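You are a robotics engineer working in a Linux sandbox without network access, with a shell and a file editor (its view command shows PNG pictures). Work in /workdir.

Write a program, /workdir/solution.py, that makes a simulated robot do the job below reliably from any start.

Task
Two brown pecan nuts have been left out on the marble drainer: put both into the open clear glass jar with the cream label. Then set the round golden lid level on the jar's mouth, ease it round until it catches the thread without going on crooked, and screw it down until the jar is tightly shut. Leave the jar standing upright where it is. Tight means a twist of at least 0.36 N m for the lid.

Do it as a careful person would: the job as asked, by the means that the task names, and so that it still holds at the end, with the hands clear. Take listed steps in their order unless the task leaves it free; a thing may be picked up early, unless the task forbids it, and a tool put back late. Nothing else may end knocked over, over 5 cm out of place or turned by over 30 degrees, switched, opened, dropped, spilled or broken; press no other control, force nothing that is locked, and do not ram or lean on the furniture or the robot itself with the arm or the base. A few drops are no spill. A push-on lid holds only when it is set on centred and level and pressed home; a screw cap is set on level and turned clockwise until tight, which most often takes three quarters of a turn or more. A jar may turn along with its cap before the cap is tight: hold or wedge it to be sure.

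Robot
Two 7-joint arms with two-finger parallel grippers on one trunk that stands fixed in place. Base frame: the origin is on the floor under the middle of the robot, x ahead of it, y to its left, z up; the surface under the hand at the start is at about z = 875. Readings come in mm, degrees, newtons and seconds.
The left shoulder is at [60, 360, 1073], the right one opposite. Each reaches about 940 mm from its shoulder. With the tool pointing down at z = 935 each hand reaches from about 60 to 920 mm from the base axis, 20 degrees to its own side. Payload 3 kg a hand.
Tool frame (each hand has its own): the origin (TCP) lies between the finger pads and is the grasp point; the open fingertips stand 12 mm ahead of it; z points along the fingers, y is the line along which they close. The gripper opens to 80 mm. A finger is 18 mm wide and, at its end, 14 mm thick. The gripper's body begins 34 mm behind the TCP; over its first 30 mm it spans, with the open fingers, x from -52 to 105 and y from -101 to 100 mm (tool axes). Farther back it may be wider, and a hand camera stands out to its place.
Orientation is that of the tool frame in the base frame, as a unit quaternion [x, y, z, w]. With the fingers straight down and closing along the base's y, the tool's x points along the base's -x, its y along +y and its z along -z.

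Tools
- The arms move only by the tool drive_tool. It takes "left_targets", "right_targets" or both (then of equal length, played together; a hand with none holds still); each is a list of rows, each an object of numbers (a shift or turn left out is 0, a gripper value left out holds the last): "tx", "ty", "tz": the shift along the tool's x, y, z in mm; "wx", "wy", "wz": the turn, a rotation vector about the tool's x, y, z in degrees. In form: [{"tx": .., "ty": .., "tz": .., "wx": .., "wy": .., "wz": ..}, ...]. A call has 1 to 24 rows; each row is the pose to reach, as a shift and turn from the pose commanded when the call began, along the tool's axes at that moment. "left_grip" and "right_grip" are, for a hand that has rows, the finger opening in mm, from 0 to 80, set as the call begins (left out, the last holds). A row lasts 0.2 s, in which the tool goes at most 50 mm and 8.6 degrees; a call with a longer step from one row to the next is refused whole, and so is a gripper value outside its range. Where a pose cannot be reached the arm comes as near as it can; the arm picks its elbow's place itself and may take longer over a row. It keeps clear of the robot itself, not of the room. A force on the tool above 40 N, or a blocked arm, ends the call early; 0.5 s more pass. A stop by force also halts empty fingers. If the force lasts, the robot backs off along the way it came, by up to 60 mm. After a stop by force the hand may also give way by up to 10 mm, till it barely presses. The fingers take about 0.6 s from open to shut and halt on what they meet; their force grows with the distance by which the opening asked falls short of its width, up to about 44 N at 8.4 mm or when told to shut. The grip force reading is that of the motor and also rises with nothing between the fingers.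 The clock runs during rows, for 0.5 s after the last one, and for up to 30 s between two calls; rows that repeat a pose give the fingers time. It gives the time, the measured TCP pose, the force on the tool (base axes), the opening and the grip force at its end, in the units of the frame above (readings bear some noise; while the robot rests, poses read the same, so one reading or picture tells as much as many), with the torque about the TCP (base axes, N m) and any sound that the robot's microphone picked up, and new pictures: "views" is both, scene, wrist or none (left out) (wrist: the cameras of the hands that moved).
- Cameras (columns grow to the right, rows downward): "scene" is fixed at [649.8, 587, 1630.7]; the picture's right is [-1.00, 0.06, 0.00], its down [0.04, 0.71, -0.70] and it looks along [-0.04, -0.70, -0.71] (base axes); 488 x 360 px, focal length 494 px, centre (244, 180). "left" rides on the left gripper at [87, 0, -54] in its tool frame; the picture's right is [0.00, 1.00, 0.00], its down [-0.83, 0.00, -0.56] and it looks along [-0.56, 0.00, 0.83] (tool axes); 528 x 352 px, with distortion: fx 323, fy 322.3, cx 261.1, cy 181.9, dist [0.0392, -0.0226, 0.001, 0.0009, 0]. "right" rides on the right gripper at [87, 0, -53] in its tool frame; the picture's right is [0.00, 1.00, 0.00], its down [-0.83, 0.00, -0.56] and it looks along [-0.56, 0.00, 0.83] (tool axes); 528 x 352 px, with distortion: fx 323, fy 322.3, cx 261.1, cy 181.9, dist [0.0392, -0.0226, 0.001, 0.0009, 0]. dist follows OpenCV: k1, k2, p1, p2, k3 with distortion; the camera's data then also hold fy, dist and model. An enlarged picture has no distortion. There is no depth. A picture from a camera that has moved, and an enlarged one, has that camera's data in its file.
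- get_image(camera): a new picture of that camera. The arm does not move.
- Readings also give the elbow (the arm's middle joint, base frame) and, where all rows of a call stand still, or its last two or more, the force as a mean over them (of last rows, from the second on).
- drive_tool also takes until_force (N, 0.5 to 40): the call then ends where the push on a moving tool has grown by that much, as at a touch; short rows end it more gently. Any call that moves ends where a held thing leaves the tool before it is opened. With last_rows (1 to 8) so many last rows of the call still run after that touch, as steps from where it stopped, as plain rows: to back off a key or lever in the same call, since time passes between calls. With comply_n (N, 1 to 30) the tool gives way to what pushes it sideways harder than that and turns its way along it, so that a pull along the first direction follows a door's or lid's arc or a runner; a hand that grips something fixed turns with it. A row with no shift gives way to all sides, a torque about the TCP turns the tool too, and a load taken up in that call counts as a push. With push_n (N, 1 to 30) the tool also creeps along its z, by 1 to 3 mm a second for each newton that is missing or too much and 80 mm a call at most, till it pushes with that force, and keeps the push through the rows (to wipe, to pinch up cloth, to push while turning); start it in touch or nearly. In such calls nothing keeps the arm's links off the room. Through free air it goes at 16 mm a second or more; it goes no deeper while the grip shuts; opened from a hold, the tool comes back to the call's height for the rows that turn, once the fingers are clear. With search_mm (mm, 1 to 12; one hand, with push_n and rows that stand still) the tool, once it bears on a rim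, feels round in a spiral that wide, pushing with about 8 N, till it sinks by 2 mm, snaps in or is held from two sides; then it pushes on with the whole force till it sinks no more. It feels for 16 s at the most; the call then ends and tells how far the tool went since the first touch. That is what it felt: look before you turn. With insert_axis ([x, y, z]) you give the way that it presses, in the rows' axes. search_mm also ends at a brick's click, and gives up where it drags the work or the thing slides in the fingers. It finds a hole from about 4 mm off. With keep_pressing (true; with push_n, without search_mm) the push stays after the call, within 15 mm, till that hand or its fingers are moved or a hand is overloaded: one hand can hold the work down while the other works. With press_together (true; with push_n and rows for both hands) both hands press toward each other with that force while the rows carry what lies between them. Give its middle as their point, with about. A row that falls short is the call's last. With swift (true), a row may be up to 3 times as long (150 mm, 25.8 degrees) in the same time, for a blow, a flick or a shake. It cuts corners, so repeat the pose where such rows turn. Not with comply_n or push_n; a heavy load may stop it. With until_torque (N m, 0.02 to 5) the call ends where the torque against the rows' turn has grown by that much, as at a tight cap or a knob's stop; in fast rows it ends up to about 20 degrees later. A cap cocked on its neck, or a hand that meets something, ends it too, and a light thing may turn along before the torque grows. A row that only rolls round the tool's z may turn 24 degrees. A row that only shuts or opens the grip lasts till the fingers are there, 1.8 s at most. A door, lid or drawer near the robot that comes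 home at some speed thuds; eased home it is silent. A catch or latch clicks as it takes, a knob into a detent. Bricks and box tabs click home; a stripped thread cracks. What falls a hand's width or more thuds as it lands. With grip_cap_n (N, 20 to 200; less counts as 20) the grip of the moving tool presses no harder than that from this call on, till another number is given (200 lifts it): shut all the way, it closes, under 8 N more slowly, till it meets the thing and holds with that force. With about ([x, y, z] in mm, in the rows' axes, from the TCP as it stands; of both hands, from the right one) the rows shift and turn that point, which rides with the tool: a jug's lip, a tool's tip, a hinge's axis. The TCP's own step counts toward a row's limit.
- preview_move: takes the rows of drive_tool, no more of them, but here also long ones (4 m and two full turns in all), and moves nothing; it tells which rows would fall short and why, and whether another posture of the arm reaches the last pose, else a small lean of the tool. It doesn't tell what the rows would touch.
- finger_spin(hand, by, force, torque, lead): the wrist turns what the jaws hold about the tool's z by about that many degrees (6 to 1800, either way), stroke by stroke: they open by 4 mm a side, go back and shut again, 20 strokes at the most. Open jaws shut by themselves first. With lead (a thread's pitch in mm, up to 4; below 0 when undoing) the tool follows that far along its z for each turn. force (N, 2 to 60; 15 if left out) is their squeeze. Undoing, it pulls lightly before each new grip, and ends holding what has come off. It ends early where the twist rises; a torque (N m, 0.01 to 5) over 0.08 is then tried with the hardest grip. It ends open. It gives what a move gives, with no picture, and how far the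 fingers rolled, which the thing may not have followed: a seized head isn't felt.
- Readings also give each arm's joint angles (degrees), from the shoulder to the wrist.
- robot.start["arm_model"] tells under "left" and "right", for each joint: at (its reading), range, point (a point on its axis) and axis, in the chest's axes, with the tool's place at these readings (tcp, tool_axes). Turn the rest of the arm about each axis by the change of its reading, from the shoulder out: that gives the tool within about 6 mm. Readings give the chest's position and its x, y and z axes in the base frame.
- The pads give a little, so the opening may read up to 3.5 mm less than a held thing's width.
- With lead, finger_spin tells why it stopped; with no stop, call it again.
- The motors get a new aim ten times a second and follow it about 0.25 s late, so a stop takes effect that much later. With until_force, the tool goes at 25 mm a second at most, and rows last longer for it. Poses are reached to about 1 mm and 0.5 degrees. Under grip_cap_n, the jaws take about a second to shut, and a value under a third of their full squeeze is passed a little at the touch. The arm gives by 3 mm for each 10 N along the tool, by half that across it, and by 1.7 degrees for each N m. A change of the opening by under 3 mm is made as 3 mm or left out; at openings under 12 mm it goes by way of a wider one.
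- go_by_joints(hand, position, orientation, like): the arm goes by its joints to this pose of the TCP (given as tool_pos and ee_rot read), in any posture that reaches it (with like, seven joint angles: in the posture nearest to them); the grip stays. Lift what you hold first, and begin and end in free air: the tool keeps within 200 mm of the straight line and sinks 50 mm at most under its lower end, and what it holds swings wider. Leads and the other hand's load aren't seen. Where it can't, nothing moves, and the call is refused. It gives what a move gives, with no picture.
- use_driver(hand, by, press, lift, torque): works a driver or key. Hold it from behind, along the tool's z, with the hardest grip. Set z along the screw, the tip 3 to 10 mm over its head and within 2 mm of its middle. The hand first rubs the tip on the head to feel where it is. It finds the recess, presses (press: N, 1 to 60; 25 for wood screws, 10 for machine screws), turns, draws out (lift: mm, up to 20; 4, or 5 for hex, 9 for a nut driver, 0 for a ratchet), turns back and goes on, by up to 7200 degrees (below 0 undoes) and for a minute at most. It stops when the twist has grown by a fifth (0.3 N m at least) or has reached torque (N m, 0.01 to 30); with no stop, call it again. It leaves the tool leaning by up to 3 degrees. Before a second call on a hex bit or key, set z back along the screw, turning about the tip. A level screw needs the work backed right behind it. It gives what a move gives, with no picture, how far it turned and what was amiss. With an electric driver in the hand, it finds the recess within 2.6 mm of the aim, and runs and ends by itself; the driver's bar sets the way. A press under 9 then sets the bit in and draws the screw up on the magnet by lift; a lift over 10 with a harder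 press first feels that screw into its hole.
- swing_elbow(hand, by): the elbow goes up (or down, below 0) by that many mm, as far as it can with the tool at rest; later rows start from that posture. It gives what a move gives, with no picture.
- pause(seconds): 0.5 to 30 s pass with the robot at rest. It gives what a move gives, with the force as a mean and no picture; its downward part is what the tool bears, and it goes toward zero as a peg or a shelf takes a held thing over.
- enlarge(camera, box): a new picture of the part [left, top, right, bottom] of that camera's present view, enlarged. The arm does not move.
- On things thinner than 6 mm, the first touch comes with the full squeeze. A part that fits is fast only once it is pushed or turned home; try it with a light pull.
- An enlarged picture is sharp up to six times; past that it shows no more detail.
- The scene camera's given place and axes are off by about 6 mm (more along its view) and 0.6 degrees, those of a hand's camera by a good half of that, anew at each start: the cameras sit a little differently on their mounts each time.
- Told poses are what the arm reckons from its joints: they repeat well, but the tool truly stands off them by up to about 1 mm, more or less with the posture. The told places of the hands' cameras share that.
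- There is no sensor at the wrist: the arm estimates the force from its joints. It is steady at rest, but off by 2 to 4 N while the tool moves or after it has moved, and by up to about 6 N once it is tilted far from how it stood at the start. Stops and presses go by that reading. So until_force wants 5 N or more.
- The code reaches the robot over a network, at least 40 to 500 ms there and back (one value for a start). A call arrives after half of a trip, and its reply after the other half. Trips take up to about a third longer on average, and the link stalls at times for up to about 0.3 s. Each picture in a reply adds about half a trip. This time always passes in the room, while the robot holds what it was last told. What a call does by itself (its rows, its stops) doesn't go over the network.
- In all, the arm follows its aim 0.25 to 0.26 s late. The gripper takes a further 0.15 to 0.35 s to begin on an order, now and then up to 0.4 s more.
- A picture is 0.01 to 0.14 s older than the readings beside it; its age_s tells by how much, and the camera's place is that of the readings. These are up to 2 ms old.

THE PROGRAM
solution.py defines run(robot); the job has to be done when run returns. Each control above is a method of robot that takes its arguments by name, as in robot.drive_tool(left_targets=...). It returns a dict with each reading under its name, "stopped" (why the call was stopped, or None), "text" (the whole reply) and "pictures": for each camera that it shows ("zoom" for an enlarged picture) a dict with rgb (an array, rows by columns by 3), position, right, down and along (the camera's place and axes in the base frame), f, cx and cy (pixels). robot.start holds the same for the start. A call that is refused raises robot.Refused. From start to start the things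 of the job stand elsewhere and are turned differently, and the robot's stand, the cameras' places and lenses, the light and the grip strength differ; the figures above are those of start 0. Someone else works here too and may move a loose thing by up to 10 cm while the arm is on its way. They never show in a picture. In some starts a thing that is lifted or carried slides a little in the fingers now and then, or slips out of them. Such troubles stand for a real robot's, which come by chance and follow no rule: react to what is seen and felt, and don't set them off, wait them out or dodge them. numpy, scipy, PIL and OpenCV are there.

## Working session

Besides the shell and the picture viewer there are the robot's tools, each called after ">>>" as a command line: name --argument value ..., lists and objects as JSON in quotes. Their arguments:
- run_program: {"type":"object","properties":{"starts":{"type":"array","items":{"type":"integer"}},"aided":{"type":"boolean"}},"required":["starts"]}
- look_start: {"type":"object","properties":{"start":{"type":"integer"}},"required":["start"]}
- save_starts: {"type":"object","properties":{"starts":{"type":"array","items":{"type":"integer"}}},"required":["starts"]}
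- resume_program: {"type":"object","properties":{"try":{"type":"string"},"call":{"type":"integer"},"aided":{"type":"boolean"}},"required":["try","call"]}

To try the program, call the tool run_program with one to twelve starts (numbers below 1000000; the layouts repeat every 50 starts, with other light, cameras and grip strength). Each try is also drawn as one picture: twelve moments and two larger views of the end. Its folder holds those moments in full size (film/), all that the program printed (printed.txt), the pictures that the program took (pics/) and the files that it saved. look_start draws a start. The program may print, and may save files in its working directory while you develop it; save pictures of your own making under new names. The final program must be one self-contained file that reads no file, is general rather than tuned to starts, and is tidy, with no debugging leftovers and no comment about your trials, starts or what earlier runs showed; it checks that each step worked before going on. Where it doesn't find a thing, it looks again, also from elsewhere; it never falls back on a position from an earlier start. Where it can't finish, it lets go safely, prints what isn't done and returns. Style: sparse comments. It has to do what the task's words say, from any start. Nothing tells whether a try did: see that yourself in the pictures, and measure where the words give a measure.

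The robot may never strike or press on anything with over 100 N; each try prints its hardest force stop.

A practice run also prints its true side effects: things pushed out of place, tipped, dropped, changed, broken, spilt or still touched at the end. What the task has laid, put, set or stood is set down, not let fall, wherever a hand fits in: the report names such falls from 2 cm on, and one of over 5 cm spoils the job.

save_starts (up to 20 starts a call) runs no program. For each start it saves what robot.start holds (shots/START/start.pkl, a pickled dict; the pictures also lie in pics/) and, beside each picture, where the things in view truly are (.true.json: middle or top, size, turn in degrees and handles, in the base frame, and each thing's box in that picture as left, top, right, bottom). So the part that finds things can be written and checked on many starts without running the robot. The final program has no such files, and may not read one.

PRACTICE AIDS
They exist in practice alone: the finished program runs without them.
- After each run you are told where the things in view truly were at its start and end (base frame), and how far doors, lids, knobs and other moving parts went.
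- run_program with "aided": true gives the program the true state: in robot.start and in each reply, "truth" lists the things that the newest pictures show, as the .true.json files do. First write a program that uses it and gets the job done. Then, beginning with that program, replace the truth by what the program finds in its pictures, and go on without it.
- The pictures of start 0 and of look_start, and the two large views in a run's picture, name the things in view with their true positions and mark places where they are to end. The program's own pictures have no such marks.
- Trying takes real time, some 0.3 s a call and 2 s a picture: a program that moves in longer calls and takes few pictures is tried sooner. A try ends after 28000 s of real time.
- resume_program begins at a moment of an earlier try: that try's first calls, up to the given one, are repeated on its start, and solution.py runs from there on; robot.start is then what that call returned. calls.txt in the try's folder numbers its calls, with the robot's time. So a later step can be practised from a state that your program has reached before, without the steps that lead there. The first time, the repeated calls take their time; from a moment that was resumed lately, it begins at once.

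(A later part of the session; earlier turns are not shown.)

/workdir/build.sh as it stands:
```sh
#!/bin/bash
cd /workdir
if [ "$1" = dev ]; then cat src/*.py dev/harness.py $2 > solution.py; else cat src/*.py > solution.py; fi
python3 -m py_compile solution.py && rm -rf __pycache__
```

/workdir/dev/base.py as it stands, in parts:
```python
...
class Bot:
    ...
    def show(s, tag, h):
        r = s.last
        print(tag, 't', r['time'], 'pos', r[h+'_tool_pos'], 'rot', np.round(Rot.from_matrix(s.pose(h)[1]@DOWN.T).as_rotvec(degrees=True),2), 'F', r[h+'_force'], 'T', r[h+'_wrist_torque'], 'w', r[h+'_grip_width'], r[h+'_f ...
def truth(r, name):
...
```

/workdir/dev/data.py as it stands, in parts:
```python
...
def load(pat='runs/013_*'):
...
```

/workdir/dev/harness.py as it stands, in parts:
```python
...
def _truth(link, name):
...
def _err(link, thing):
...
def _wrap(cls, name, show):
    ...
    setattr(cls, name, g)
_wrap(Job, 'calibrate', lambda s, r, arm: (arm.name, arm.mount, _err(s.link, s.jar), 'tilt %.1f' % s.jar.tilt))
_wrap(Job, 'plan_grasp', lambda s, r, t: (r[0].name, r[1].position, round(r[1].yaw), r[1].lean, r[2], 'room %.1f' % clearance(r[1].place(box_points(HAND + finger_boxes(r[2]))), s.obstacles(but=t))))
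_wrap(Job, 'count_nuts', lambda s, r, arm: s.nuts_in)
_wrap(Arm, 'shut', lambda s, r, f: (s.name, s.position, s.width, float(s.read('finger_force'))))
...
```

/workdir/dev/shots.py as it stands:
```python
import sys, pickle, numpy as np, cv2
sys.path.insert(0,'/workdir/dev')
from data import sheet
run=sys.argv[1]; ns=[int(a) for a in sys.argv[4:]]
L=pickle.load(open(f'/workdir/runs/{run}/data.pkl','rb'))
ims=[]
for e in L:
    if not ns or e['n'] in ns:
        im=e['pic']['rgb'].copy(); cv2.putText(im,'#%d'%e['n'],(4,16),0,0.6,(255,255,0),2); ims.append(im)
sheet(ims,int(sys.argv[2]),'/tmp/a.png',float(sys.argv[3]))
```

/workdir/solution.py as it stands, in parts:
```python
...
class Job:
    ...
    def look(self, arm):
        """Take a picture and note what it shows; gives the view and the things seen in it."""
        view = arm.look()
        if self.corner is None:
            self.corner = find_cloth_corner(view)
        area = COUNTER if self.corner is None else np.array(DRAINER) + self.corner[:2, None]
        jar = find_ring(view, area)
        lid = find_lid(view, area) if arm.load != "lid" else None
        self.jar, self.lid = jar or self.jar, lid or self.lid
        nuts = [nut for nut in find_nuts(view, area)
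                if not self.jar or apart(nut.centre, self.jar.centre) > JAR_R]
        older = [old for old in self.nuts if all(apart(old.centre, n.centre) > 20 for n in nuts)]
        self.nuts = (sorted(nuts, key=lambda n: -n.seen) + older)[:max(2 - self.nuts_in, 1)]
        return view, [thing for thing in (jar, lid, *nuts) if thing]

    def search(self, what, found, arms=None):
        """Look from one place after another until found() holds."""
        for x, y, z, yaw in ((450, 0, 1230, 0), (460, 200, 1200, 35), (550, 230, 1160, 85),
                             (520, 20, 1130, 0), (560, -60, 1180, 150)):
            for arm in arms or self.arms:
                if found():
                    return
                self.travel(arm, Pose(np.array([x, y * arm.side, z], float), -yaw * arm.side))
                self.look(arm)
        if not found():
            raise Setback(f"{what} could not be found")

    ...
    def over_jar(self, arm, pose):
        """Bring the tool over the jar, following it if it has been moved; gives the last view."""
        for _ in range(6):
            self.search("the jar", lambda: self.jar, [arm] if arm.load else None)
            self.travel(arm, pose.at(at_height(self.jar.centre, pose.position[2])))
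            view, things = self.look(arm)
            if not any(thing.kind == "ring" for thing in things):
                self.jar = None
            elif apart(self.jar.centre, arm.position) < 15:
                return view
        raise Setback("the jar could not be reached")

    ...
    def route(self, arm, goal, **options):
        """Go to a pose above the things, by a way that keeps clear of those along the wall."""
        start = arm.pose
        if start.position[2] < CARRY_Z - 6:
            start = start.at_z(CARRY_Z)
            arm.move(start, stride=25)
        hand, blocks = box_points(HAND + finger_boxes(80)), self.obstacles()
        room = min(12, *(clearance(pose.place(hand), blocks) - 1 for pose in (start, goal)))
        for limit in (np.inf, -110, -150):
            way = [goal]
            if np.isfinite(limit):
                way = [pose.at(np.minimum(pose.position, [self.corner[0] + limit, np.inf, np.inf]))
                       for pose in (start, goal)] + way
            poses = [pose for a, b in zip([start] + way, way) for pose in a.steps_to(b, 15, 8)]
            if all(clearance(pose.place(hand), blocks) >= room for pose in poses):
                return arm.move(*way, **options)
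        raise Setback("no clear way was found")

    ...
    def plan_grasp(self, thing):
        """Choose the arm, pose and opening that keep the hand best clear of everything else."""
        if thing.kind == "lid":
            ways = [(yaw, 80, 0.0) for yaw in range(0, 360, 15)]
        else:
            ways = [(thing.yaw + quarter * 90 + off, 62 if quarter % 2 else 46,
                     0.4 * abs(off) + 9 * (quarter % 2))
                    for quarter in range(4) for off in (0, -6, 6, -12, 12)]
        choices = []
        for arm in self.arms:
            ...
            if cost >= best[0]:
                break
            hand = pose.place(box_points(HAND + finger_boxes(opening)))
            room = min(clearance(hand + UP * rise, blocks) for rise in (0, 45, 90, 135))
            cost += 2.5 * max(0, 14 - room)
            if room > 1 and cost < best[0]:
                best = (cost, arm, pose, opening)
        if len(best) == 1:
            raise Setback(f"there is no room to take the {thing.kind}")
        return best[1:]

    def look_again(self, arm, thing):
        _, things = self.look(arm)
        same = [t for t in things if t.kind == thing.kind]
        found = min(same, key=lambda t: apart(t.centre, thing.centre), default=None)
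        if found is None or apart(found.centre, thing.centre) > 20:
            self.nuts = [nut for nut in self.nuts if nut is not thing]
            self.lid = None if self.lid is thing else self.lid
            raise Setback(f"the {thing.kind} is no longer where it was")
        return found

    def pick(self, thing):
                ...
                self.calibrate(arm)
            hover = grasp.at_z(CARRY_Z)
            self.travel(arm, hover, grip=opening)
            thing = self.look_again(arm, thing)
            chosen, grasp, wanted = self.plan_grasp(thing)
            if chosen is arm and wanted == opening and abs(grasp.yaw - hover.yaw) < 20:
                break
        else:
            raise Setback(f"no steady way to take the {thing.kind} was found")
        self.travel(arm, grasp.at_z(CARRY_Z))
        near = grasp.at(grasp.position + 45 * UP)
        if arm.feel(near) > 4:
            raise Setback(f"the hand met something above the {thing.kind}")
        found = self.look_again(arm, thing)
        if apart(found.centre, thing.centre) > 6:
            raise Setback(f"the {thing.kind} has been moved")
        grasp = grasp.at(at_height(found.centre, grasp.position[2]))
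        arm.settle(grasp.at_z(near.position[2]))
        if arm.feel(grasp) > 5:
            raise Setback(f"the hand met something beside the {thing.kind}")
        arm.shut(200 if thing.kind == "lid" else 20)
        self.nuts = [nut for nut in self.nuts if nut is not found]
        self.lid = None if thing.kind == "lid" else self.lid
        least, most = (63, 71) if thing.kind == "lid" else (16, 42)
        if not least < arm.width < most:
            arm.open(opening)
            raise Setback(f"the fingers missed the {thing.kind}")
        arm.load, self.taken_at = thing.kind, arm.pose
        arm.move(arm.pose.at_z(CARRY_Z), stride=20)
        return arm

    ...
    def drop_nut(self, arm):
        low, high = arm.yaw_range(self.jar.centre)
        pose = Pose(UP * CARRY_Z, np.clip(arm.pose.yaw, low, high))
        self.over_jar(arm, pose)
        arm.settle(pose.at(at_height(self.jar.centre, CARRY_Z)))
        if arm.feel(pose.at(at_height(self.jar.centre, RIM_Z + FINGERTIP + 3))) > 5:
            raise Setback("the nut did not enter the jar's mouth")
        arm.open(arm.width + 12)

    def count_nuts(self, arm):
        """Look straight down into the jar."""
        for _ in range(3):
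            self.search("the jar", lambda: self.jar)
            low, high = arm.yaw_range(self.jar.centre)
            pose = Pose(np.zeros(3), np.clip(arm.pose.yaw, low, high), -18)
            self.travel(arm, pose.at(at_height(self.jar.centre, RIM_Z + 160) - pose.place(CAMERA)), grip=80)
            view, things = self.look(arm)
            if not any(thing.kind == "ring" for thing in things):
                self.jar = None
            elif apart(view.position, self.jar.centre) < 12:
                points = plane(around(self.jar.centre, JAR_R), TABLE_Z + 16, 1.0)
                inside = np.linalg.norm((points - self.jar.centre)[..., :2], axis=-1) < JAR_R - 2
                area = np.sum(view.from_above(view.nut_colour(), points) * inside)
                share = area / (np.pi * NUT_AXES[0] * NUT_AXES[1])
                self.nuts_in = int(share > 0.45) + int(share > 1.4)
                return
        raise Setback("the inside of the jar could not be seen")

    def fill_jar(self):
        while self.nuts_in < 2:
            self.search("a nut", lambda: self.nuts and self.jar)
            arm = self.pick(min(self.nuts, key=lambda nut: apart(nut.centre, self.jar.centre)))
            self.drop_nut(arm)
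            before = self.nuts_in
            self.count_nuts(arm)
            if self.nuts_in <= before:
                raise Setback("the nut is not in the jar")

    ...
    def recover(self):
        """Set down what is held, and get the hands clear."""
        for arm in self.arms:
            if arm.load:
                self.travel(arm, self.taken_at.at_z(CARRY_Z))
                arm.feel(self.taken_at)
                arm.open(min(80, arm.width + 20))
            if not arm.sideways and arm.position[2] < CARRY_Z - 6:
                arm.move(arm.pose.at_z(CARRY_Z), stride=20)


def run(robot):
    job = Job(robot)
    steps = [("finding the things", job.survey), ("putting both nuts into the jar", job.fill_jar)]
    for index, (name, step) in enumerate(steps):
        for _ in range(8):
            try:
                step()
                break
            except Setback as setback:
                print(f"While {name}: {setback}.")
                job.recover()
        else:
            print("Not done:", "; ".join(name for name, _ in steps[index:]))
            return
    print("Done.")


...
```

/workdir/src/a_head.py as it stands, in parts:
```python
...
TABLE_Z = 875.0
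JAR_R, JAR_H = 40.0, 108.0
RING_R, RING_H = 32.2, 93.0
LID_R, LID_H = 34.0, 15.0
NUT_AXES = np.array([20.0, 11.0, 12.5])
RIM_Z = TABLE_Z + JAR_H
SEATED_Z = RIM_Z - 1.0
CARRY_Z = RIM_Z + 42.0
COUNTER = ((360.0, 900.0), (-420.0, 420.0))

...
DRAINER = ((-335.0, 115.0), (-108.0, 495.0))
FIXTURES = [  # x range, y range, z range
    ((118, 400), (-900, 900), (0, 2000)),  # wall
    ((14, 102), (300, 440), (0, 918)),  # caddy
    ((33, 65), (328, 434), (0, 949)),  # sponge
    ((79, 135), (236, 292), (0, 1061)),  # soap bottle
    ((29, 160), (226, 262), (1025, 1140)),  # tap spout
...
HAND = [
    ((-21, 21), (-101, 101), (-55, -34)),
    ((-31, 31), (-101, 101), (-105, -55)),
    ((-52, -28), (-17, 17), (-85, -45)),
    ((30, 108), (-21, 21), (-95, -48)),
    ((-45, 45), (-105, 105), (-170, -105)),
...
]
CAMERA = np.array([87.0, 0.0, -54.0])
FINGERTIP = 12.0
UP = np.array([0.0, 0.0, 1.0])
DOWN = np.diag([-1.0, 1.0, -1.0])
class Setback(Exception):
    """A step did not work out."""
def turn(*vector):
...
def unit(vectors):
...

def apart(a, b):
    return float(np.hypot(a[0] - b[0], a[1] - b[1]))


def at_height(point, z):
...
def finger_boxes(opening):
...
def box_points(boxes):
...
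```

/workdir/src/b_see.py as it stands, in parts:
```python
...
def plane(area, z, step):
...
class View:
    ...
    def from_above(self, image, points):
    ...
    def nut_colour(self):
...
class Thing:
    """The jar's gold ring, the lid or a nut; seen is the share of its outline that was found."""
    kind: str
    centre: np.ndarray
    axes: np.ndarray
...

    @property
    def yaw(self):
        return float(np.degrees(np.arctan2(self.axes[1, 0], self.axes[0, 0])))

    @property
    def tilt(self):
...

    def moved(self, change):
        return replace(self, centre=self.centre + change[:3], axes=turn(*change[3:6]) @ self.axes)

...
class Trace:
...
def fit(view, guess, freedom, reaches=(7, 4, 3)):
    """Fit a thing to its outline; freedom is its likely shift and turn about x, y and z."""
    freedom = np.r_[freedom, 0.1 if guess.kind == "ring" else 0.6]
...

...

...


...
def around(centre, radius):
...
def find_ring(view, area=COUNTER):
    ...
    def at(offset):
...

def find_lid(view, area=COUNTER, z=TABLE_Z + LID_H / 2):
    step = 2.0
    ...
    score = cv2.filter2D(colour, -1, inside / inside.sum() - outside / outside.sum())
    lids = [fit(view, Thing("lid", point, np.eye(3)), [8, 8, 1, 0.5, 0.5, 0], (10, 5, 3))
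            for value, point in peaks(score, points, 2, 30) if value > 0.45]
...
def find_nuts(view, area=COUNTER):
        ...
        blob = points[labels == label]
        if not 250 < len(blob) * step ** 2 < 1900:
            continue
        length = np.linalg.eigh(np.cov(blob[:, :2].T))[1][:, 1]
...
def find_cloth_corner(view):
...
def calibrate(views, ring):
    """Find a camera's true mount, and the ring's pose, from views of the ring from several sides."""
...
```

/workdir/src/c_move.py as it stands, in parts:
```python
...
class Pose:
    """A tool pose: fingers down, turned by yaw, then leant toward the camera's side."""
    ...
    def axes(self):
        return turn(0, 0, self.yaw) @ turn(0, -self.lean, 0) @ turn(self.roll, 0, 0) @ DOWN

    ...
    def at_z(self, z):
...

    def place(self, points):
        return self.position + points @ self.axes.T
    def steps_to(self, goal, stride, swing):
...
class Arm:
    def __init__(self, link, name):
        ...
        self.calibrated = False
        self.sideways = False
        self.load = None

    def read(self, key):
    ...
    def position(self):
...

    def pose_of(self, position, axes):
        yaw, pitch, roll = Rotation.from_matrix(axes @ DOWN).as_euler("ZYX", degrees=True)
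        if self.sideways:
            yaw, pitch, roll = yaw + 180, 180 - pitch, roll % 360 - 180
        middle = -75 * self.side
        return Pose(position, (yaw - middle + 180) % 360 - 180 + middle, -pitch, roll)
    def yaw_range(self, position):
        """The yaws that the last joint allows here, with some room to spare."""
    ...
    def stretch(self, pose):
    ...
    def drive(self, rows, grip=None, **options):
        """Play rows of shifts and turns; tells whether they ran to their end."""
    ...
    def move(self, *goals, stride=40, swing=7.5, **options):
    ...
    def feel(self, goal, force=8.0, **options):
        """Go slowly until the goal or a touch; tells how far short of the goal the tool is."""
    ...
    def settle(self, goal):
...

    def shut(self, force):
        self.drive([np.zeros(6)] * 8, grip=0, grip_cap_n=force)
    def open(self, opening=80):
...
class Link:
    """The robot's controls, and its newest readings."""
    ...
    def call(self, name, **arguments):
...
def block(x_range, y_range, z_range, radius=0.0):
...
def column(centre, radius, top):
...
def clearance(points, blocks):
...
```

```bash
cd /workdir && python3 - <<'E'
import re
def sub(path, a, b):
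    s=open(path).read(); assert s.count(a)==1, (path, a, s.count(a)); open(path,'w').write(s.replace(a,b))
B='src/b_see.py'; C='src/c_move.py'
sub(B,'''        return replace(self, centre=self.centre + change[:3], axes=turn(*change[3:6]) @ self.axes)''',
'''        return replace(self, centre=self.centre + self.axes @ change[:3], axes=self.axes @ turn(*change[3:6]))''')
sub(B,'''    @property
    def tilt(self):
        return float(np.degrees(np.arccos(min(1.0, abs(self.axes[2, 2])))))
''','''    @property
    def normal(self):
        return self.axes[:, 2]
''')
sub(B,"freedom is its likely shift and turn about x, y and z","freedom is its likely shift and turn about its own axes")
sub(B,'''def find_lid(view, area=COUNTER, z=TABLE_Z + LID_H / 2):''','''def find_lid(view, area=COUNTER, z=TABLE_Z + LID_H / 2, freedom=(8, 8, 1, 0.5, 0.5, 0)):''')
sub(B,"[8, 8, 1, 0.5, 0.5, 0], (10, 5, 3))","freedom, (10, 5, 3))")
sub(B,'''        if not 250 < len(blob) * step ** 2 < 1900:
            continue''','''        steepness = unit(view.position - blob.mean(axis=0))[2]
        if not 250 < len(blob) * step ** 2 < 1900 or steepness < 0.42:
            continue''')
sub('src/a_head.py','''def apart(a, b):''','''def between(a, b):
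    """The least turn that takes direction a to direction b, as a rotation vector."""
    return Rotation.align_vectors([b], [a])[0].as_rotvec(degrees=True)


def apart(a, b):''')
sub(C,'''turn(0, 0, self.yaw) @ turn(0, -self.lean, 0) @ turn(self.roll, 0, 0) @ DOWN''','''turn(0, 0, self.yaw) @ turn(self.roll, 0, 0) @ turn(0, -self.lean, 0) @ DOWN''')
sub(C,'''    def place(self, points):''','''    def back(self, distance):
        return self.at(self.position - distance * self.axes[:, 2])

    def back_to(self, z):
        return self.back((self.position[2] - z) / self.axes[2, 2])

    def place(self, points):''')
sub(C,'''        yaw, pitch, roll = Rotation.from_matrix(axes @ DOWN).as_euler("ZYX", degrees=True)
        if self.sideways:
            yaw, pitch, roll = yaw + 180, 180 - pitch, roll % 360 - 180
''','''        yaw, roll, pitch = Rotation.from_matrix(axes @ DOWN).as_euler("ZXY", degrees=True)
''')
sub(C,'''        self.sideways = False
''','')
sub(C,'''    def pose_of(self, position, axes):''','''    @property
    def sideways(self):
        return self.pose.lean < -60

    def pose_of(self, position, axes):''')
sub(C,'''    def shut(self, force):''','''    def change_posture(self, goal, joints):
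        self.link.call("go_by_joints", hand=self.name, position=goal.position.tolist(),
                       orientation=Rotation.from_matrix(goal.axes).as_quat().tolist(), like=joints)
        if np.linalg.norm(self.position - goal.position) > 10:
            raise Setback(f"the {self.name} arm did not reach its new posture")

    def shut(self, force):''')
E
cat > src/d_job.py <<'E'


# ---------------------------------------------------------------- the job

class Job:
    def __init__(self, robot):
        self.link = Link(robot)
        self.arms = [Arm(self.link, "left"), Arm(self.link, "right")]
        self.corner = self.jar = self.lid = self.taken_at = None
        self.nuts = []
        self.nuts_in = 0
        self.lid_on = self.tight = False

    def other(self, arm):
        return self.arms[1 - self.arms.index(arm)]

    # Finding things

    def area(self):
        return COUNTER if self.corner is None else np.array(DRAINER) + self.corner[:2, None]

    def look(self, arm):
        """Take a picture and note what it shows; gives the view and the things seen in it."""
        view = arm.look()
        if self.corner is None:
            self.corner = find_cloth_corner(view)
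        jar = find_ring(view, self.area())
        lid = find_lid(view, self.area()) if arm.load != "lid" else None
        self.jar, self.lid = jar or self.jar, lid or self.lid
        nuts = [nut for nut in find_nuts(view, self.area())
                if all(apart(nut.centre, t.centre) > JAR_R for t in (self.jar, lid) if t)]
        older = [old for old in self.nuts if all(apart(old.centre, n.centre) > 20 for n in nuts)]
        self.nuts = (sorted(nuts, key=lambda n: -n.seen) + older)[:2 - self.nuts_in]
        return view, [thing for thing in (jar, lid, *nuts) if thing]

    def search(self, what, found, arms=None):
        """Look from one place after another until found() holds."""
        for x, y, z, yaw in LOOKOUTS:
            for arm in arms or self.arms:
                if found():
                    return
                self.travel(arm, Pose(np.array([x, y * arm.side, z], float), -yaw * arm.side))
                self.look(arm)
        if not found():
            raise Setback(f"{what} could not be found")

    def over_jar(self, arm, pose):
        """Bring the tool over the jar, following it if it has been moved; gives the last view."""
        for _ in range(6):
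            self.search("the jar", lambda: self.jar, [arm] if arm.load else None)
            yaw = np.clip(pose.yaw, *arm.yaw_range(self.jar.centre))
            goal = replace(pose, yaw=yaw).at(at_height(self.jar.centre, pose.position[2]))
            self.travel(arm, goal)
            view, things = self.look(arm)
            if not any(thing.kind == "ring" for thing in things):
                self.jar = None
            elif apart(self.jar.centre, arm.position) < 15:
                return view
        raise Setback("the jar could not be reached")

    def get_ready(self):
        self.search("the jar or the cloth", lambda: self.corner is not None and self.jar)
        for arm in self.arms:
            if not arm.calibrated:
                views = [self.over_jar(arm, Pose(UP * (CARRY_Z + 15), -yaw * arm.side))
                         for yaw in (170, 85, 0)]
                mount, ring = calibrate(views, self.jar)
                if ring.seen < 0.7 or np.abs(mount[:3]).max() > 16:
                    raise Setback(f"the {arm.name} camera's views of the jar disagree")
                arm.mount, arm.calibrated, self.jar = mount, True, ring

    # Moving about

    def obstacles(self, but=None):
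        blocks = []
        if self.corner is not None:
            blocks += [block(*(np.array(ranges) + self.corner[:, None])) for ranges in FIXTURES]
        if self.jar:
            top = RIM_Z + 8 * self.lid_on
            blocks += [column(self.jar.centre, JAR_R, RIM_Z - 20), column(self.jar.centre, LID_R + 1, top)]
        if self.lid and self.lid is not but:
            blocks.append(column(self.lid.centre, LID_R, self.lid.centre[2] + LID_H / 2))
        for nut in self.nuts:
            if nut is not but:
                blocks += [column(nut.centre + along * nut.axes[:, 0], NUT_AXES[1], TABLE_Z + 25)
                           for along in (-9, 0, 9)]
        return blocks

    def park(self, arm):
        spot = Pose(np.array([330.0, 440.0 * arm.side, 1200.0]))
        if arm.sideways:
            arm.change_posture(spot, UPRIGHT_JOINTS)
        elif np.linalg.norm(arm.position - spot.position) > 20:
            self.route(arm, spot)

    def travel(self, arm, goal, **options):
        self.park(self.other(arm))
        if arm.sideways:
            self.park(arm)
        self.route(arm, goal, **options)

    def route(self, arm, goal, **options):
        """Go to a pose above the things, by a way that keeps clear of those along the wall."""
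        self.rise(arm)
        start = arm.pose
        hand, blocks = box_points(HAND + finger_boxes(80)), self.obstacles()
        room = min(12, *(clearance(pose.place(hand), blocks) - 1 for pose in (start, goal)))
        for limit in (np.inf, -110, -150):
            way = [goal]
            if np.isfinite(limit):
                way = [pose.at(np.minimum(pose.position, [self.corner[0] + limit, np.inf, np.inf]))
                       for pose in (start, goal)] + way
            poses = [pose for a, b in zip([start] + way, way) for pose in a.steps_to(b, 15, 8)]
            if all(clearance(pose.place(hand), blocks) >= room for pose in poses):
                return arm.move(*way, **options)
        raise Setback("no clear way was found")

    def rise(self, arm):
        if arm.position[2] < CARRY_Z - 6:
            pose = arm.pose
            arm.move(pose.at_z(CARRY_Z) if pose.position[2] > RIM_Z else pose.back_to(CARRY_Z), stride=20)

    # Picking up

    def plan_grasp(self, thing):
        """Choose the arm, pose and opening that keep the hand best clear of everything else."""
        if thing.kind == "lid":
            ways = [(yaw, 80, 0.0) for yaw in range(0, 360, 15)]
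        else:
            ways = [(thing.yaw + quarter * 90 + off, 62 if quarter % 2 else 46,
                     0.4 * abs(off) + 9 * (quarter % 2))
                    for quarter in range(4) for off in (0, -6, 6, -12, 12)]
        choices = []
        for arm in self.arms:
            low, high = arm.yaw_range(thing.centre)
            for yaw, opening, cost in ways:
                yaw = (yaw - low) % 360 + low
                for lean in (0, 6, 12, 18, 24, -8, -16):
                    slope = np.radians(lean)
                    z = TABLE_Z + 3 + FINGERTIP * np.cos(slope) + 9 * abs(np.sin(slope))
                    pose = Pose(at_height(thing.centre, z), yaw, lean)
                    if yaw <= high and arm.stretch(pose) < 680:
                        effort = 0.015 * abs(yaw - arm.pose.yaw) + 0.01 * apart(arm.position, thing.centre)
                        effort += 0.02 * max(0, -arm.side * thing.centre[1])
                        choices.append((cost + effort + abs(lean) * (0.6 if thing.kind == "lid" else 0.3),
                                        arm, pose, opening))
        best, blocks = (np.inf,), self.obstacles(but=thing)
        for cost, arm, pose, opening in sorted(choices, key=lambda choice: choice[0]):
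            if cost >= best[0]:
                break
            hand = box_points(HAND + finger_boxes(opening))
            room = min(clearance(pose.back(way).place(hand), blocks) for way in (0, 45, 90, 140))
            cost += 2.5 * max(0, 14 - room)
            if room > 1 and cost < best[0]:
                best = (cost, arm, pose, opening)
        if len(best) == 1:
            raise Setback(f"there is no room to take the {thing.kind}")
        return best[1:]

    def look_again(self, arm, thing):
        _, things = self.look(arm)
        same = [t for t in things if t.kind == thing.kind]
        found = min(same, key=lambda t: apart(t.centre, thing.centre), default=None)
        if found is None or apart(found.centre, thing.centre) > 20:
            self.nuts = [nut for nut in self.nuts if nut is not thing]
            self.lid = None if self.lid is thing else self.lid
            raise Setback(f"the {thing.kind} is no longer where it was")
        return found

    def pick(self, thing):
        """Take a nut or the lid and lift it; gives the arm, and the thing's centre in the tool frame."""
        for _ in range(4):
            arm, grasp, opening = self.plan_grasp(thing)
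            hover = grasp.back_to(CARRY_Z)
            self.travel(arm, hover, grip=opening)
            thing = self.look_again(arm, thing)
            chosen, grasp, wanted = self.plan_grasp(thing)
            if chosen is arm and wanted == opening and abs(grasp.yaw - hover.yaw) < 20:
                break
        else:
            raise Setback(f"no steady way to take the {thing.kind} was found")
        self.travel(arm, grasp.back_to(CARRY_Z))
        if arm.feel(grasp.back(45)) > 4:
            raise Setback(f"the hand met something above the {thing.kind}")
        found = self.look_again(arm, thing)
        if apart(found.centre, thing.centre) > 6:
            raise Setback(f"the {thing.kind} has been moved")
        grasp = grasp.at(at_height(found.centre, grasp.position[2]))
        arm.settle(grasp.back(45))
        if arm.feel(grasp) > 5:
            raise Setback(f"the hand met something beside the {thing.kind}")
        arm.shut(200 if thing.kind == "lid" else 20)
        self.nuts = [nut for nut in self.nuts if nut is not found]
        self.lid = None if thing.kind == "lid" else self.lid
        least, most = (63, 71) if thing.kind == "lid" else (16, 42)
        if not least < arm.width < most:
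            arm.open(opening)
            raise Setback(f"the fingers missed the {thing.kind}")
        arm.load, self.taken_at = thing.kind, arm.pose
        held = (found.centre - arm.position) @ arm.axes * [1, 0, 1]
        self.rise(arm)
        return arm, held

    # The nuts

    def count_nuts(self, arm):
        """Look straight down into the jar."""
        for _ in range(3):
            self.search("the jar", lambda: self.jar)
            pose = Pose(np.zeros(3), np.clip(arm.pose.yaw, *arm.yaw_range(self.jar.centre)), -18)
            self.travel(arm, pose.at(at_height(self.jar.centre, RIM_Z + 160) - pose.place(CAMERA)), grip=80)
            view, things = self.look(arm)
            if not any(thing.kind == "ring" for thing in things):
                self.jar = None
            elif apart(view.position, self.jar.centre) < 12:
                points = plane(around(self.jar.centre, JAR_R), TABLE_Z + 16, 1.0)
                inside = np.linalg.norm((points - self.jar.centre)[..., :2], axis=-1) < JAR_R - 2
                area = np.sum(view.from_above(view.nut_colour(), points) * inside)
                share = area / (np.pi * NUT_AXES[0] * NUT_AXES[1])
                self.nuts_in = int(share > 0.45) + int(share > 1.4)
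                return share
        raise Setback("the inside of the jar could not be seen")

    def put_nut_in(self):
        self.search("a nut", lambda: self.nuts and self.jar)
        arm, _ = self.pick(min(self.nuts, key=lambda nut: apart(nut.centre, self.jar.centre)))
        self.over_jar(arm, Pose(UP * CARRY_Z, arm.pose.yaw))
        above = Pose(at_height(self.jar.centre, CARRY_Z), arm.pose.yaw)
        arm.settle(above)
        if arm.feel(above.at_z(RIM_Z + FINGERTIP + 3)) > 5:
            raise Setback("the nut did not enter the jar's mouth")
        arm.open(arm.width + 12)
        before = self.nuts_in
        self.count_nuts(arm)
        if self.nuts_in <= before:
            raise Setback("the nut is not in the jar")

    # The lid

    def seat(self):
        return self.jar.centre + (SEATED_Z - TABLE_Z - RING_H) * self.jar.normal

    def set_lid_on(self):
        self.search("the lid", lambda: self.lid and self.jar)
        arm, held = self.pick(self.lid)
        held_axes = self.taken_at.axes.T @ turn(0, 0, self.taken_at.yaw)
        for _ in range(3):
            view = self.over_jar(arm, arm.pose.at_z(CARRY_Z))
            lid = fit(view, Thing("lid", arm.pose.place(held), arm.axes @ held_axes), [3, 1, 3, 1, 4, 0])
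            if lid.seen < 0.15:
                raise Setback("the lid has shifted too far in the fingers")
            print('   inhand', _err(self.link, lid), between(UP, lid.normal), [t['tilt'] for t in _truth(self.link, 'lid')], between(UP, self.jar.normal))
            held, held_axes = (lid.centre - arm.position) @ arm.axes, arm.axes.T @ lid.axes
            axes = turn(*between(lid.normal, self.jar.normal)) @ arm.axes
            seated = arm.pose_of(self.seat() - axes @ held, axes)
            arm.settle(seated.at(seated.position + 18 * self.jar.normal))
            arm.feel(seated.at(seated.position - 4 * self.jar.normal))
            print('   seat', arm.position - seated.position, _truth(self.link, 'lid'))
            if arm.position[2] < seated.position[2] + 3.5:
                arm.open()
                self.lid_on = True
                self.rise(arm)
                self.check_lid(arm)
                return
        raise Setback("the lid did not drop onto the jar's neck")

    def check_lid(self, arm):
        """See that the lid sits level on the jar's neck; gives the lid."""
        view = arm.look()
        lid = find_lid(view, self.area(), SEATED_Z, (8, 8, 2, 2, 2, 0))
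        print('   check_lid', arm.name, arm.position, lid and (_err(self.link, lid), lid.centre, between(self.jar.normal, lid.normal)), _truth(self.link, 'lid'))
        if lid is None:
            self.lid_on = False
            raise Setback("the lid is not on the jar")
        return lid

    def hold_jar(self, arm):
        """Take the jar by its sides, with the hand's camera tipped back from the lid."""
        self.park(self.other(arm))
        self.park(arm)
        x, y, _ = self.jar.centre
        back = np.clip(x - 350, 55, 90)
        pose = Pose(np.array([x - back, y + 80 * arm.side, 1150]), -180 * arm.side, -94)
        arm.change_posture(pose, SIDEWAYS_JOINTS)
        arm.move(pose.at([x - back, y, 1050]), grip=80)
        for z, gap in ((HOLD_Z, back), (HOLD_Z, 40), (HOLD_Z, 8)):
            lid = self.check_lid(arm)
            if apart(lid.centre, self.jar.centre) > 8:
                self.jar = replace(self.jar, centre=at_height(lid.centre, self.jar.centre[2]))
                raise Setback("the jar has been moved")
            x, y, _ = lid.centre + (z - lid.centre[2]) * self.jar.normal
            arm.settle(pose.at([arm.position[0], y, arm.position[2]]))
            if arm.feel(pose.at([x - gap, y, z])) > 4:
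                raise Setback("the holding hand met something")
        arm.shut(200)
        if not 73 < arm.width < 79.3:
            raise Setback("the fingers missed the jar")

    def screw_lid_down(self):
        arm = self.arms[0 if self.jar.centre[1] > 0 else 1]
        holder = self.other(arm)
        self.hold_jar(holder)
        low, high = arm.yaw_range(self.jar.centre)
        low, high = max(low, -180 * arm.side - 40), min(high, -180 * arm.side + 40)
        above = Pose(at_height(self.jar.centre, 1100), -180 * arm.side)
        self.route(arm, above, grip=80)
        arm.move(above.at_z(CARRY_Z + 10), stride=20)
        lid = self.check_lid(arm)
        axes = turn(*between(UP, self.jar.normal)) @ Pose(np.zeros(3), high).axes
        grasp = arm.pose_of(at_height(lid.centre, SEATED_Z + 6), axes)
        arm.settle(grasp.back(25))
        if arm.feel(grasp) > 4:
            raise Setback("the fingers met the lid")
        turned = 0.0
        while turned < 900:
            arm.shut(200)
            if not 63 < arm.width < 71:
                raise Setback("the fingers missed the lid")
            rest = arm.read("wrist_torque")[2]
            rows = [[0, 0, 0, 0, 0, angle] for angle in np.linspace(0, high - low, 17)[1:]]
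            free = arm.drive(rows, push_n=6, until_torque=0.35)
            twist = arm.read("wrist_torque")[2] - rest
            _slog(self, arm, 'stroke', rest)
            while not free and twist < 0.7 and arm.pose.yaw > low + 2:
                arm.drive([[0, 0, 0, 0, 0, 3]] * 3)
                twist = arm.read("wrist_torque")[2] - rest
                _slog(self, arm, 'step', rest)
            turned += high - arm.pose.yaw
            grasp = grasp.at(at_height(grasp.position, min(grasp.position[2], arm.position[2] + 0.5)))
            arm.open()
            if twist >= 0.7:
                print('   turned', turned)
                break
            arm.move(grasp)
            arm.settle(grasp)
        else:
            raise Setback("the lid turns without getting tight")
        arm.move(grasp.at_z(CARRY_Z + 10), stride=15)
        self.check_lid(arm)
        self.tight = True

    # Letting go

    def let_go(self):
        """Set down what is held, and get the hands clear."""
        for arm in sorted(self.arms, key=lambda arm: arm.sideways):
            if arm.load:
                self.travel(arm, self.taken_at.back_to(CARRY_Z))
                arm.feel(self.taken_at)
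                arm.open(min(80, arm.width + 20))
            elif arm.width < 79 and arm.position[2] > RIM_Z - 50:
                arm.open()
            if not arm.sideways:
                self.rise(arm)
                if self.other(arm).sideways:
                    self.park(arm)
            elif arm.position[2] < 1100:
                if arm.position[2] < 1000:
                    arm.move(arm.pose.at(np.maximum(arm.position - [50, 0, 0], [350, -np.inf, 0])), stride=6)
                arm.move(arm.pose.at_z(1150))

    def steps_left(self):
        steps = [(not all(arm.calibrated for arm in self.arms), "finding the jar", self.get_ready),
                 (self.nuts_in < 2, "putting the nuts into the jar", self.put_nut_in),
                 (not self.lid_on, "setting the lid on", self.set_lid_on),
                 (not self.tight, "screwing the lid tight", self.screw_lid_down)]
        return [(name, step) for due, name, step in steps if due]


def run(robot):
    job = Job(robot)
    setbacks = 0
    while job.steps_left() and setbacks < 10:
        name, step = job.steps_left()[0]
        try:
            step()
        except Setback as setback:
            setbacks += 1
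            print(f"While {name}: {setback}.")
            job.let_go()
    job.let_go()
    left = [name for name, _ in job.steps_left()]
    print("Not done: " + ", ".join(left) + "." if left else "Both nuts are in the jar and its lid is tight.")
E
python3 - <<'E'
def sub(path, a, b):
    s=open(path).read(); assert s.count(a)==1, (path, a, s.count(a)); open(path,'w').write(s.replace(a,b))
sub('/workdir/src/a_head.py','''COUNTER = (''','''HOLD_Z = TABLE_Z + 70.0
COUNTER = (''')
sub('/workdir/src/a_head.py','''CAMERA = np''','''UPRIGHT_JOINTS = [0, -25, 0, 122, 0, 83, 0]
SIDEWAYS_JOINTS = [46, 20, 8, 138, -125, 79, -20]
LOOKOUTS = [  # x, y toward the arm's own side, z, inward turn
    (450, 0, 1230, 0), (460, 200, 1200, 35), (550, 230, 1160, 85), (520, 20, 1130, 0), (560, -60, 1180, 150)]
CAMERA = np''')
H='/workdir/dev/harness.py'
sub(H,"""_wrap(Job, 'calibrate', lambda s, r, arm: (arm.name, arm.mount, _err(s.link, s.jar), 'tilt %.1f' % s.jar.tilt))""",
"""_wrap(Job, 'get_ready', lambda s, r: ([arm.mount[:3] for arm in s.arms], _err(s.link, s.jar), between(UP, s.jar.normal)))
def _slog(s, arm, tag, rest):
    g = s.other(arm)
    print('  ', tag, arm.position, 'y%.0f' % arm.pose.yaw, 'F', arm.read('force'), 'Tz %.2f rest %.2f hold %.2f' % (arm.read('wrist_torque')[2], rest, g.read('wrist_torque')[2]),
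          [(t['centre'], t['yaw'], t['tilt']) for n in ('lid', 'biscuit jar') for t in _truth(s.link, n)])""")
sub(H,"lambda s, r, arm: s.nuts_in)","lambda s, r, arm: (s.nuts_in, round(float(r), 2)))")
E
./build.sh dev
```

```text
(no output)
```

>>> run_program --starts '[1]' --aided true

```text
start 1: the program ran to its end; ended at 233 s after 132 calls; force stops 0; side effects: none; picture: runs/016_start1/film.png
truly, at the start (base frame, mm): pecan nut middle [685.0, -153.0, 887.0], turned 162.0 degrees; biscuit jar middle [480.0, -100.0, 930.0], turned 84.0 degrees; pecan nut middle [701.0, 97.0, 887.0], turned -50.0 degrees; lid middle [650.0, -20.0, 882.0], turned -90.0 degrees; dish sponge middle [798.0, 185.0, 913.0]; dish soap bottle middle [854.0, 71.0, 967.0], turned -80.0 degrees; sponge caddy middle [805.0, 175.0, 896.0], turned -86.0 degrees; blue sink cloth middle [805.0, -66.0, 877.0], its own corners [[766.0, 69.0, 876.0], [746.0, -190.0, 876.0], [750.0, -191.0, 878.0], [776.0, 65.0, 881.0]], 51% lying open
truly, at the end (base frame, mm): pecan nut middle [468.0, -111.0, 890.0], turned 162.0 degrees; biscuit jar middle [483.0, -100.0, 929.0], turned 76.0 degrees; pecan nut middle [490.0, -92.0, 890.0], turned -46.0 degrees; lid middle [483.0, -100.0, 979.0], turned -8.0 degrees; spare wall tap middle [789.0, 56.0, 1162.0], turned to 0.0 degrees (shut 0.0, open 120.0)
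truly, parts that move: front right burner knob turns from 0 (shut) to 160 (open) degrees: 0 at the start, 0 to 0 on the way, 0 at the end; back right burner knob turns from 0 (shut) to 160 (open) degrees: 0 at the start, 0 to 0 on the way, 0 at the end; oven knob turns from 0 (shut) to 170 (open) degrees: 0 at the start, 0 to 0 on the way, 0 at the end; back left burner knob turns from 0 (shut) to 160 (open) degrees: 0 at the start, 0 to 0 on the way, 0 at the end; spare wall tap turns from 0 (shut) to 120 (open) degrees: 0 at the start, 0 to 0 on the way, 0 at the end
0.09 hold 0.50 [([483.0, -99.0, 981.0], 118.0, 1), ([481.0, -99.0, 930.0], 83.0, 1)]
   shut ('right', array([483.4, -99.6, 987.4]), 66.5, 31.9)
   stroke [483.9 -99.7 987.1] y140 F [-0.3  0.1  2.8] Tz 0.08 rest 0.07 hold 0.18 [([483.0, -99.0, 980.0], 41.0, 1), ([481.0, -99.0, 930.0], 83.0, 1)]
   shut ('right', array([483.3, -99.1, 987.8]), 66.8, 32.1)
   #114 t=203.4 drive_tool ['stopped in row 6 (right hand): the torque grew by the amount asked; the commanded pose is now the measured one']
   stroke [483.2 -98.9 987.4] y193 F [-0.1  0.4  1.6] Tz 0.00 rest 0.06 hold 0.74 [([482.0, -99.0, 979.0], 18.0, 0), ([482.0, -99.0, 929.0], 83.0, 0)]
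   step [483.1 -99.2 987.3] y191 F [ 0.  -0.4  0.5] Tz 0.53 rest 0.06 hold 0.23 [([482.0, -99.0, 979.0], 16.0, 0), ([482.0, -99.0, 929.0], 82.0, 0)]
   step [483.  -99.4 987.3] y188 F [ 0.8 -0.2  1.1] Tz 0.50 rest 0.06 hold 0.14 [([482.0, -100.0, 979.0], 13.0, 0), ([481.0, -100.0, 929.0], 82.0, 0)]
   step [483.  -99.2 987.3] y185 F [ 1.2 -1.9  0.8] Tz 0.55 rest 0.06 hold 0.11 [([482.0, -99.0, 979.0], 10.0, 1), ([481.0, -100.0, 929.0], 82.0, 0)]
   step [482.9 -99.5 987.3] y182 F [ 0.9 -0.7  1. ] Tz 0.51 rest 0.06 hold 0.02 [([482.0, -99.0, 979.0], 8.0, 0), ([481.0, -100.0, 929.0], 82.0, 0)]
   step [482.9 -99.3 987.3] y180 F [ 1.1 -1.1  0.9] Tz 0.52 rest 0.06 hold -0.05 [([482.0, -99.0, 979.0], 5.0, 1), ([481.0, -100.0, 929.0], 81.0, 1)]
   step [482.8 -99.6 987.3] y177 F [ 1.6 -0.1 -0.1] Tz 0.60 rest 0.06 hold 0.00 [([482.0, -100.0, 979.0], 2.0, 1), ([481.0, -100.0, 929.0], 81.0, 1)]
   step [482.8 -99.4 987.3] y174 F [ 1.2 -0.5 -1.2] Tz 0.63 rest 0.06 hold -0.13 [([482.0, -99.0, 979.0], -1.0, 1), ([481.0, -100.0, 929.0], 80.0, 1)]
   step [482.9 -99.5 987.3] y170 F [ 2.3 -1.6 -1.2] Tz 0.66 rest 0.06 hold -0.15 [([482.0, -99.0, 979.0], -4.0, 1), ([481.0, -100.0, 929.0], 79.0, 1)]
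   step [483.2 -99.8 987.3] y167 F [ 1.4 -0.8 -0.2] Tz 0.69 rest 0.06 hold -0.17 [([482.0, -99.0, 979.0], -8.0, 1), ([482.0, -100.0, 929.0], 76.0, 1)]
   step [483.4 -99.7 987.4] y165 F [ 2.6 -3.2 -0.8] Tz 0.82 rest 0.06 hold -0.40 [([482.0, -99.0, 979.0], -10.0, 1), ([482.0, -100.0, 929.0], 74.0, 1)]
   turned 278.53716968083154
   check_lid right [ 482.7  -99.  1035.3] ('lid[ 2.1  1.2 -0. ](0.94)', array([485.1, -98.8, 979. ]), array([-1.2,  0.3,  0. ])) [{'name': 'lid', 'centre': [483.0, -100.0, 979.0], 'size': [68.0, 68.0, 15.0], 'yaw': -8.0, 'tilt': 1, 'foot_top_z': [971.0, 987.0]}]
Both nuts are in the jar and its lid is tight.
cpu 4.9
```

```bash
cd /workdir; ls runs | tail -3; tail -n +22 runs/016_start1/printed.txt | head -32 | cut -c1-300
```

```text
015_start0
015_start10
016_start1
   shut ('left', array([699.7,  97.1, 892.4]), 39.5, 18.5)
#53 t=90.7 look l [ 480. -101. 1026.] y40 l-0 w40: ring[-0.3 -0.4](1.00)
#61 t=99.9 look l [ 530.  -58. 1065.] y40 l-18 w80: ring[-1.1  0.6](1.00) lid[-1.7 -0.2  0.2](0.93)
   count_nuts (2, 2.29)
   plan_grasp ('left', array([648.3, -20.2, 890. ]), 45, 0, 80, 'room 40.2')
#63 t=101.8 look l [ 649.  -19. 1024.] y45 l-0 w80: lid[-2.  -0.   0.3](0.92)
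   plan_grasp ('left', array([648., -20., 890.]), 45, 0, 80, 'room 39.9')
#66 t=107.3 look l [648. -19. 935.] y45 l0 w80: lid[-1.2 -0.   0. ](0.94)
   shut ('left', array([648.5, -20.1, 890.1]), 66.8, 31.4)
#73 t=118.5 look l [ 478. -100. 1026.] y44 l0 w67: ring[-0.5  0.4](0.65)
   inhand lid[-0.2  0.4 -0.7](0.32) [ 0.2 -0.3  0. ] [0] [-1.2  2.2  0. ]
   #76 t=122.6 drive_tool ["stopped in row 4 (left hand): the force on the tool changed by as much as was asked; the commanded pose now lies on the row's line, as far a"]
   seat [ 1.  -0.5  0. ] [{'name': 'lid', 'centre': [481.0, -100.0, 983.0], 'size': [68.0, 68.0, 15.0], 'yaw': -90.0, 'tilt': 1, 'foot_top_z': [974.0, 991.0]}]
   check_lid left [ 480.5 -100.6 1025.2] ('lid[-2.3 -1.5 -0.9](0.90)', array([ 478.7, -100.5,  981.1]), array([ 4.2, -3.8, -0.1])) [{'name': 'lid', 'centre': [481.0, -99.0, 982.0], 'size': [68.0, 68.0, 15.0], 'yaw': -90.0, 'tilt': 1, 'foot_top_z': [974.0, 991.0]}]
   check_lid left [ 389.   -98.7 1049.7] ('lid[-4.2 -0.  -0.9](0.93)', array([476.8, -99. , 981.1]), array([ 1.3, -6.6,  0.1])) [{'name': 'lid', 'centre': [481.0, -99.0, 982.0], 'size': [68.0, 68.0, 15.0], 'yaw': -90.0, 'tilt': 1, 'foot_top_z': [974.0, 991.0]}]
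   check_lid left [385.4 -99.9 945.3] ('lid[-6.5 -0.3 -1.8](0.79)', array([474.5, -99.3, 980.2]), array([ 1.4, -6.2,  0.1])) [{'name': 'lid', 'centre': [481.0, -99.0, 982.0], 'size': [68.0, 68.0, 15.0], 'yaw': -90.0, 'tilt': 1, 'foot_top_z': [974.0, 991.0]}]
   check_lid left [433.  -99.8 945. ] ('lid[-4.2 -0.2 -2. ](0.83)', array([476.8, -99.2, 980. ]), array([ 1.4, -5.6,  0.1])) [{'name': 'lid', 'centre': [481.0, -99.0, 982.0], 'size': [68.0, 68.0, 15.0], 'yaw': -90.0, 'tilt': 1, 'foot_top_z': [974.0, 991.0]}]
   shut ('left', array([467.4, -99.9, 944.6]), 78.0, 31.8)
   check_lid right [ 479.9  -99.6 1035. ] ('lid[ 1.2 -0.9 -0.6](0.92)', array([483.2, -99.9, 981.4]), array([ 1.9,  1.5, -0.1])) [{'name': 'lid', 'centre': [482.0, -99.0, 982.0], 'size': [68.0, 68.0, 15.0], 'yaw': -90.0, 'tilt': 1, 'foot_top_z': [974.0, 991.0]}]
   shut ('right', array([482.6, -99.6, 988.3]), 66.8, 32.5)
   stroke [483.5 -99.6 987.5] y140 F [ 0.2 -0.6  6.6] Tz 0.17 rest 0.19 hold 0.34 [([483.0, -99.0, 982.0], -166.0, 2), ([481.0, -99.0, 930.0], 84.0, 2)]
   shut ('right', array([483. , -99.5, 988.1]), 66.8, 31.7)
   stroke [483.7 -99.7 987.2] y140 F [-3.   0.1  8.5] Tz 0.01 rest 0.09 hold 0.50 [([483.0, -99.0, 981.0], 118.0, 1), ([481.0, -99.0, 930.0], 83.0, 1)]
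   shut ('right', array([483.4, -99.6, 987.4]), 66.5, 31.9)
   stroke [483.9 -99.7 987.1] y140 F [-0.3  0.1  2.8] Tz 0.08 rest 0.07 hold 0.18 [([483.0, -99.0, 980.0], 41.0, 1), ([481.0, -99.0, 930.0], 83.0, 1)]
   shut ('right', array([483.3, -99.1, 987.8]), 66.8, 32.1)
   #114 t=203.4 drive_tool ['stopped in row 6 (right hand): the torque grew by the amount asked; the commanded pose is now the measured one']
   stroke [483.2 -98.9 987.4] y193 F [-0.1  0.4  1.6] Tz 0.00 rest 0.06 hold 0.74 [([482.0, -99.0, 979.0], 18.0, 0), ([482.0, -99.0, 929.0], 83.0, 0)]
   step [483.1 -99.2 987.3] y191 F [ 0.  -0.4  0.5] Tz 0.53 rest 0.06 hold 0.23 [([482.0, -99.0, 979.0], 16.0, 0), ([482.0, -99.0, 929.0], 82.0, 0)]
   step [483.  -99.4 987.3] y188 F [ 0.8 -0.2  1.1] Tz 0.50 rest 0.06 hold 0.14 [([482.0, -100.0, 979.0], 13.0, 0), ([481.0, -100.0, 929.0], 82.0, 0)]
   step [483.  -99.2 987.3] y185 F [ 1.2 -1.9  0.8] Tz 0.55 rest 0.06 hold 0.11 [([482.0, -99.0, 979.0], 10.0, 1), ([481.0, -100.0, 929.0], 82.0, 0)]
   step [482.9 -99.5 987.3] y182 F [ 0.9 -0.7  1. ] Tz 0.51 rest 0.06 hold 0.02 [([482.0, -99.0, 979.0], 8.0, 0), ([481.0, -100.0, 929.0], 82.0, 0)]
```

View /workdir/runs/016_start1/film.png

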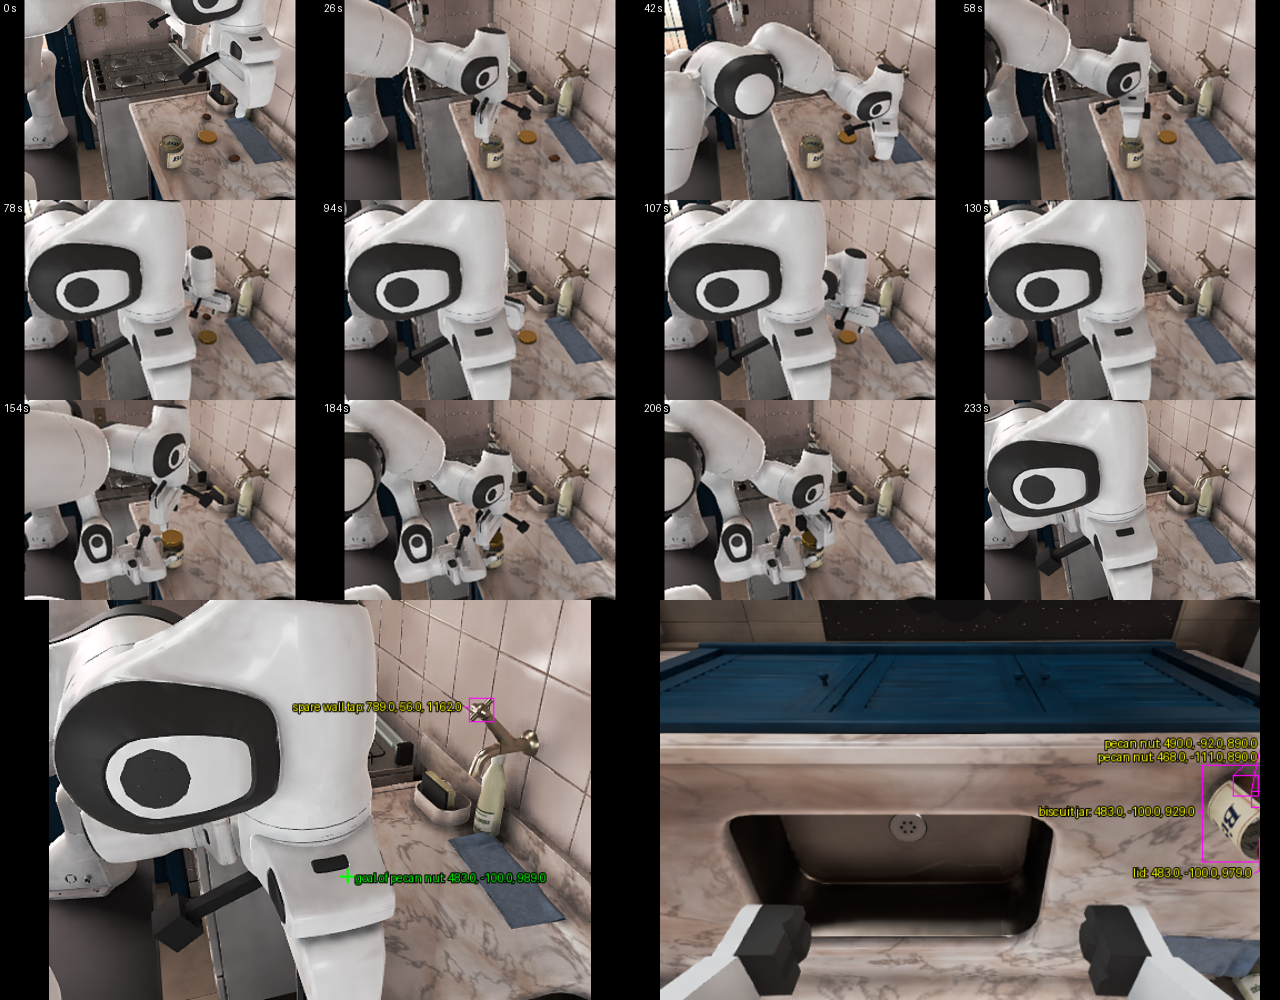

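```bash
cd /workdir && python3 -c "
import pickle
L=pickle.load(open('runs/016_start1/data.pkl','rb')); print([e['n'] for e in L])
import subprocess; subprocess.run(['python3','dev/shots.py','016_start1','3','1.1']+[str(e['n']) for e in L[-9:]])"
```

```text
[3, 6, 8, 10, 14, 16, 18, 20, 23, 31, 39, 42, 45, 53, 61, 63, 66, 73, 79, 83, 88, 90, 96, 127]
```

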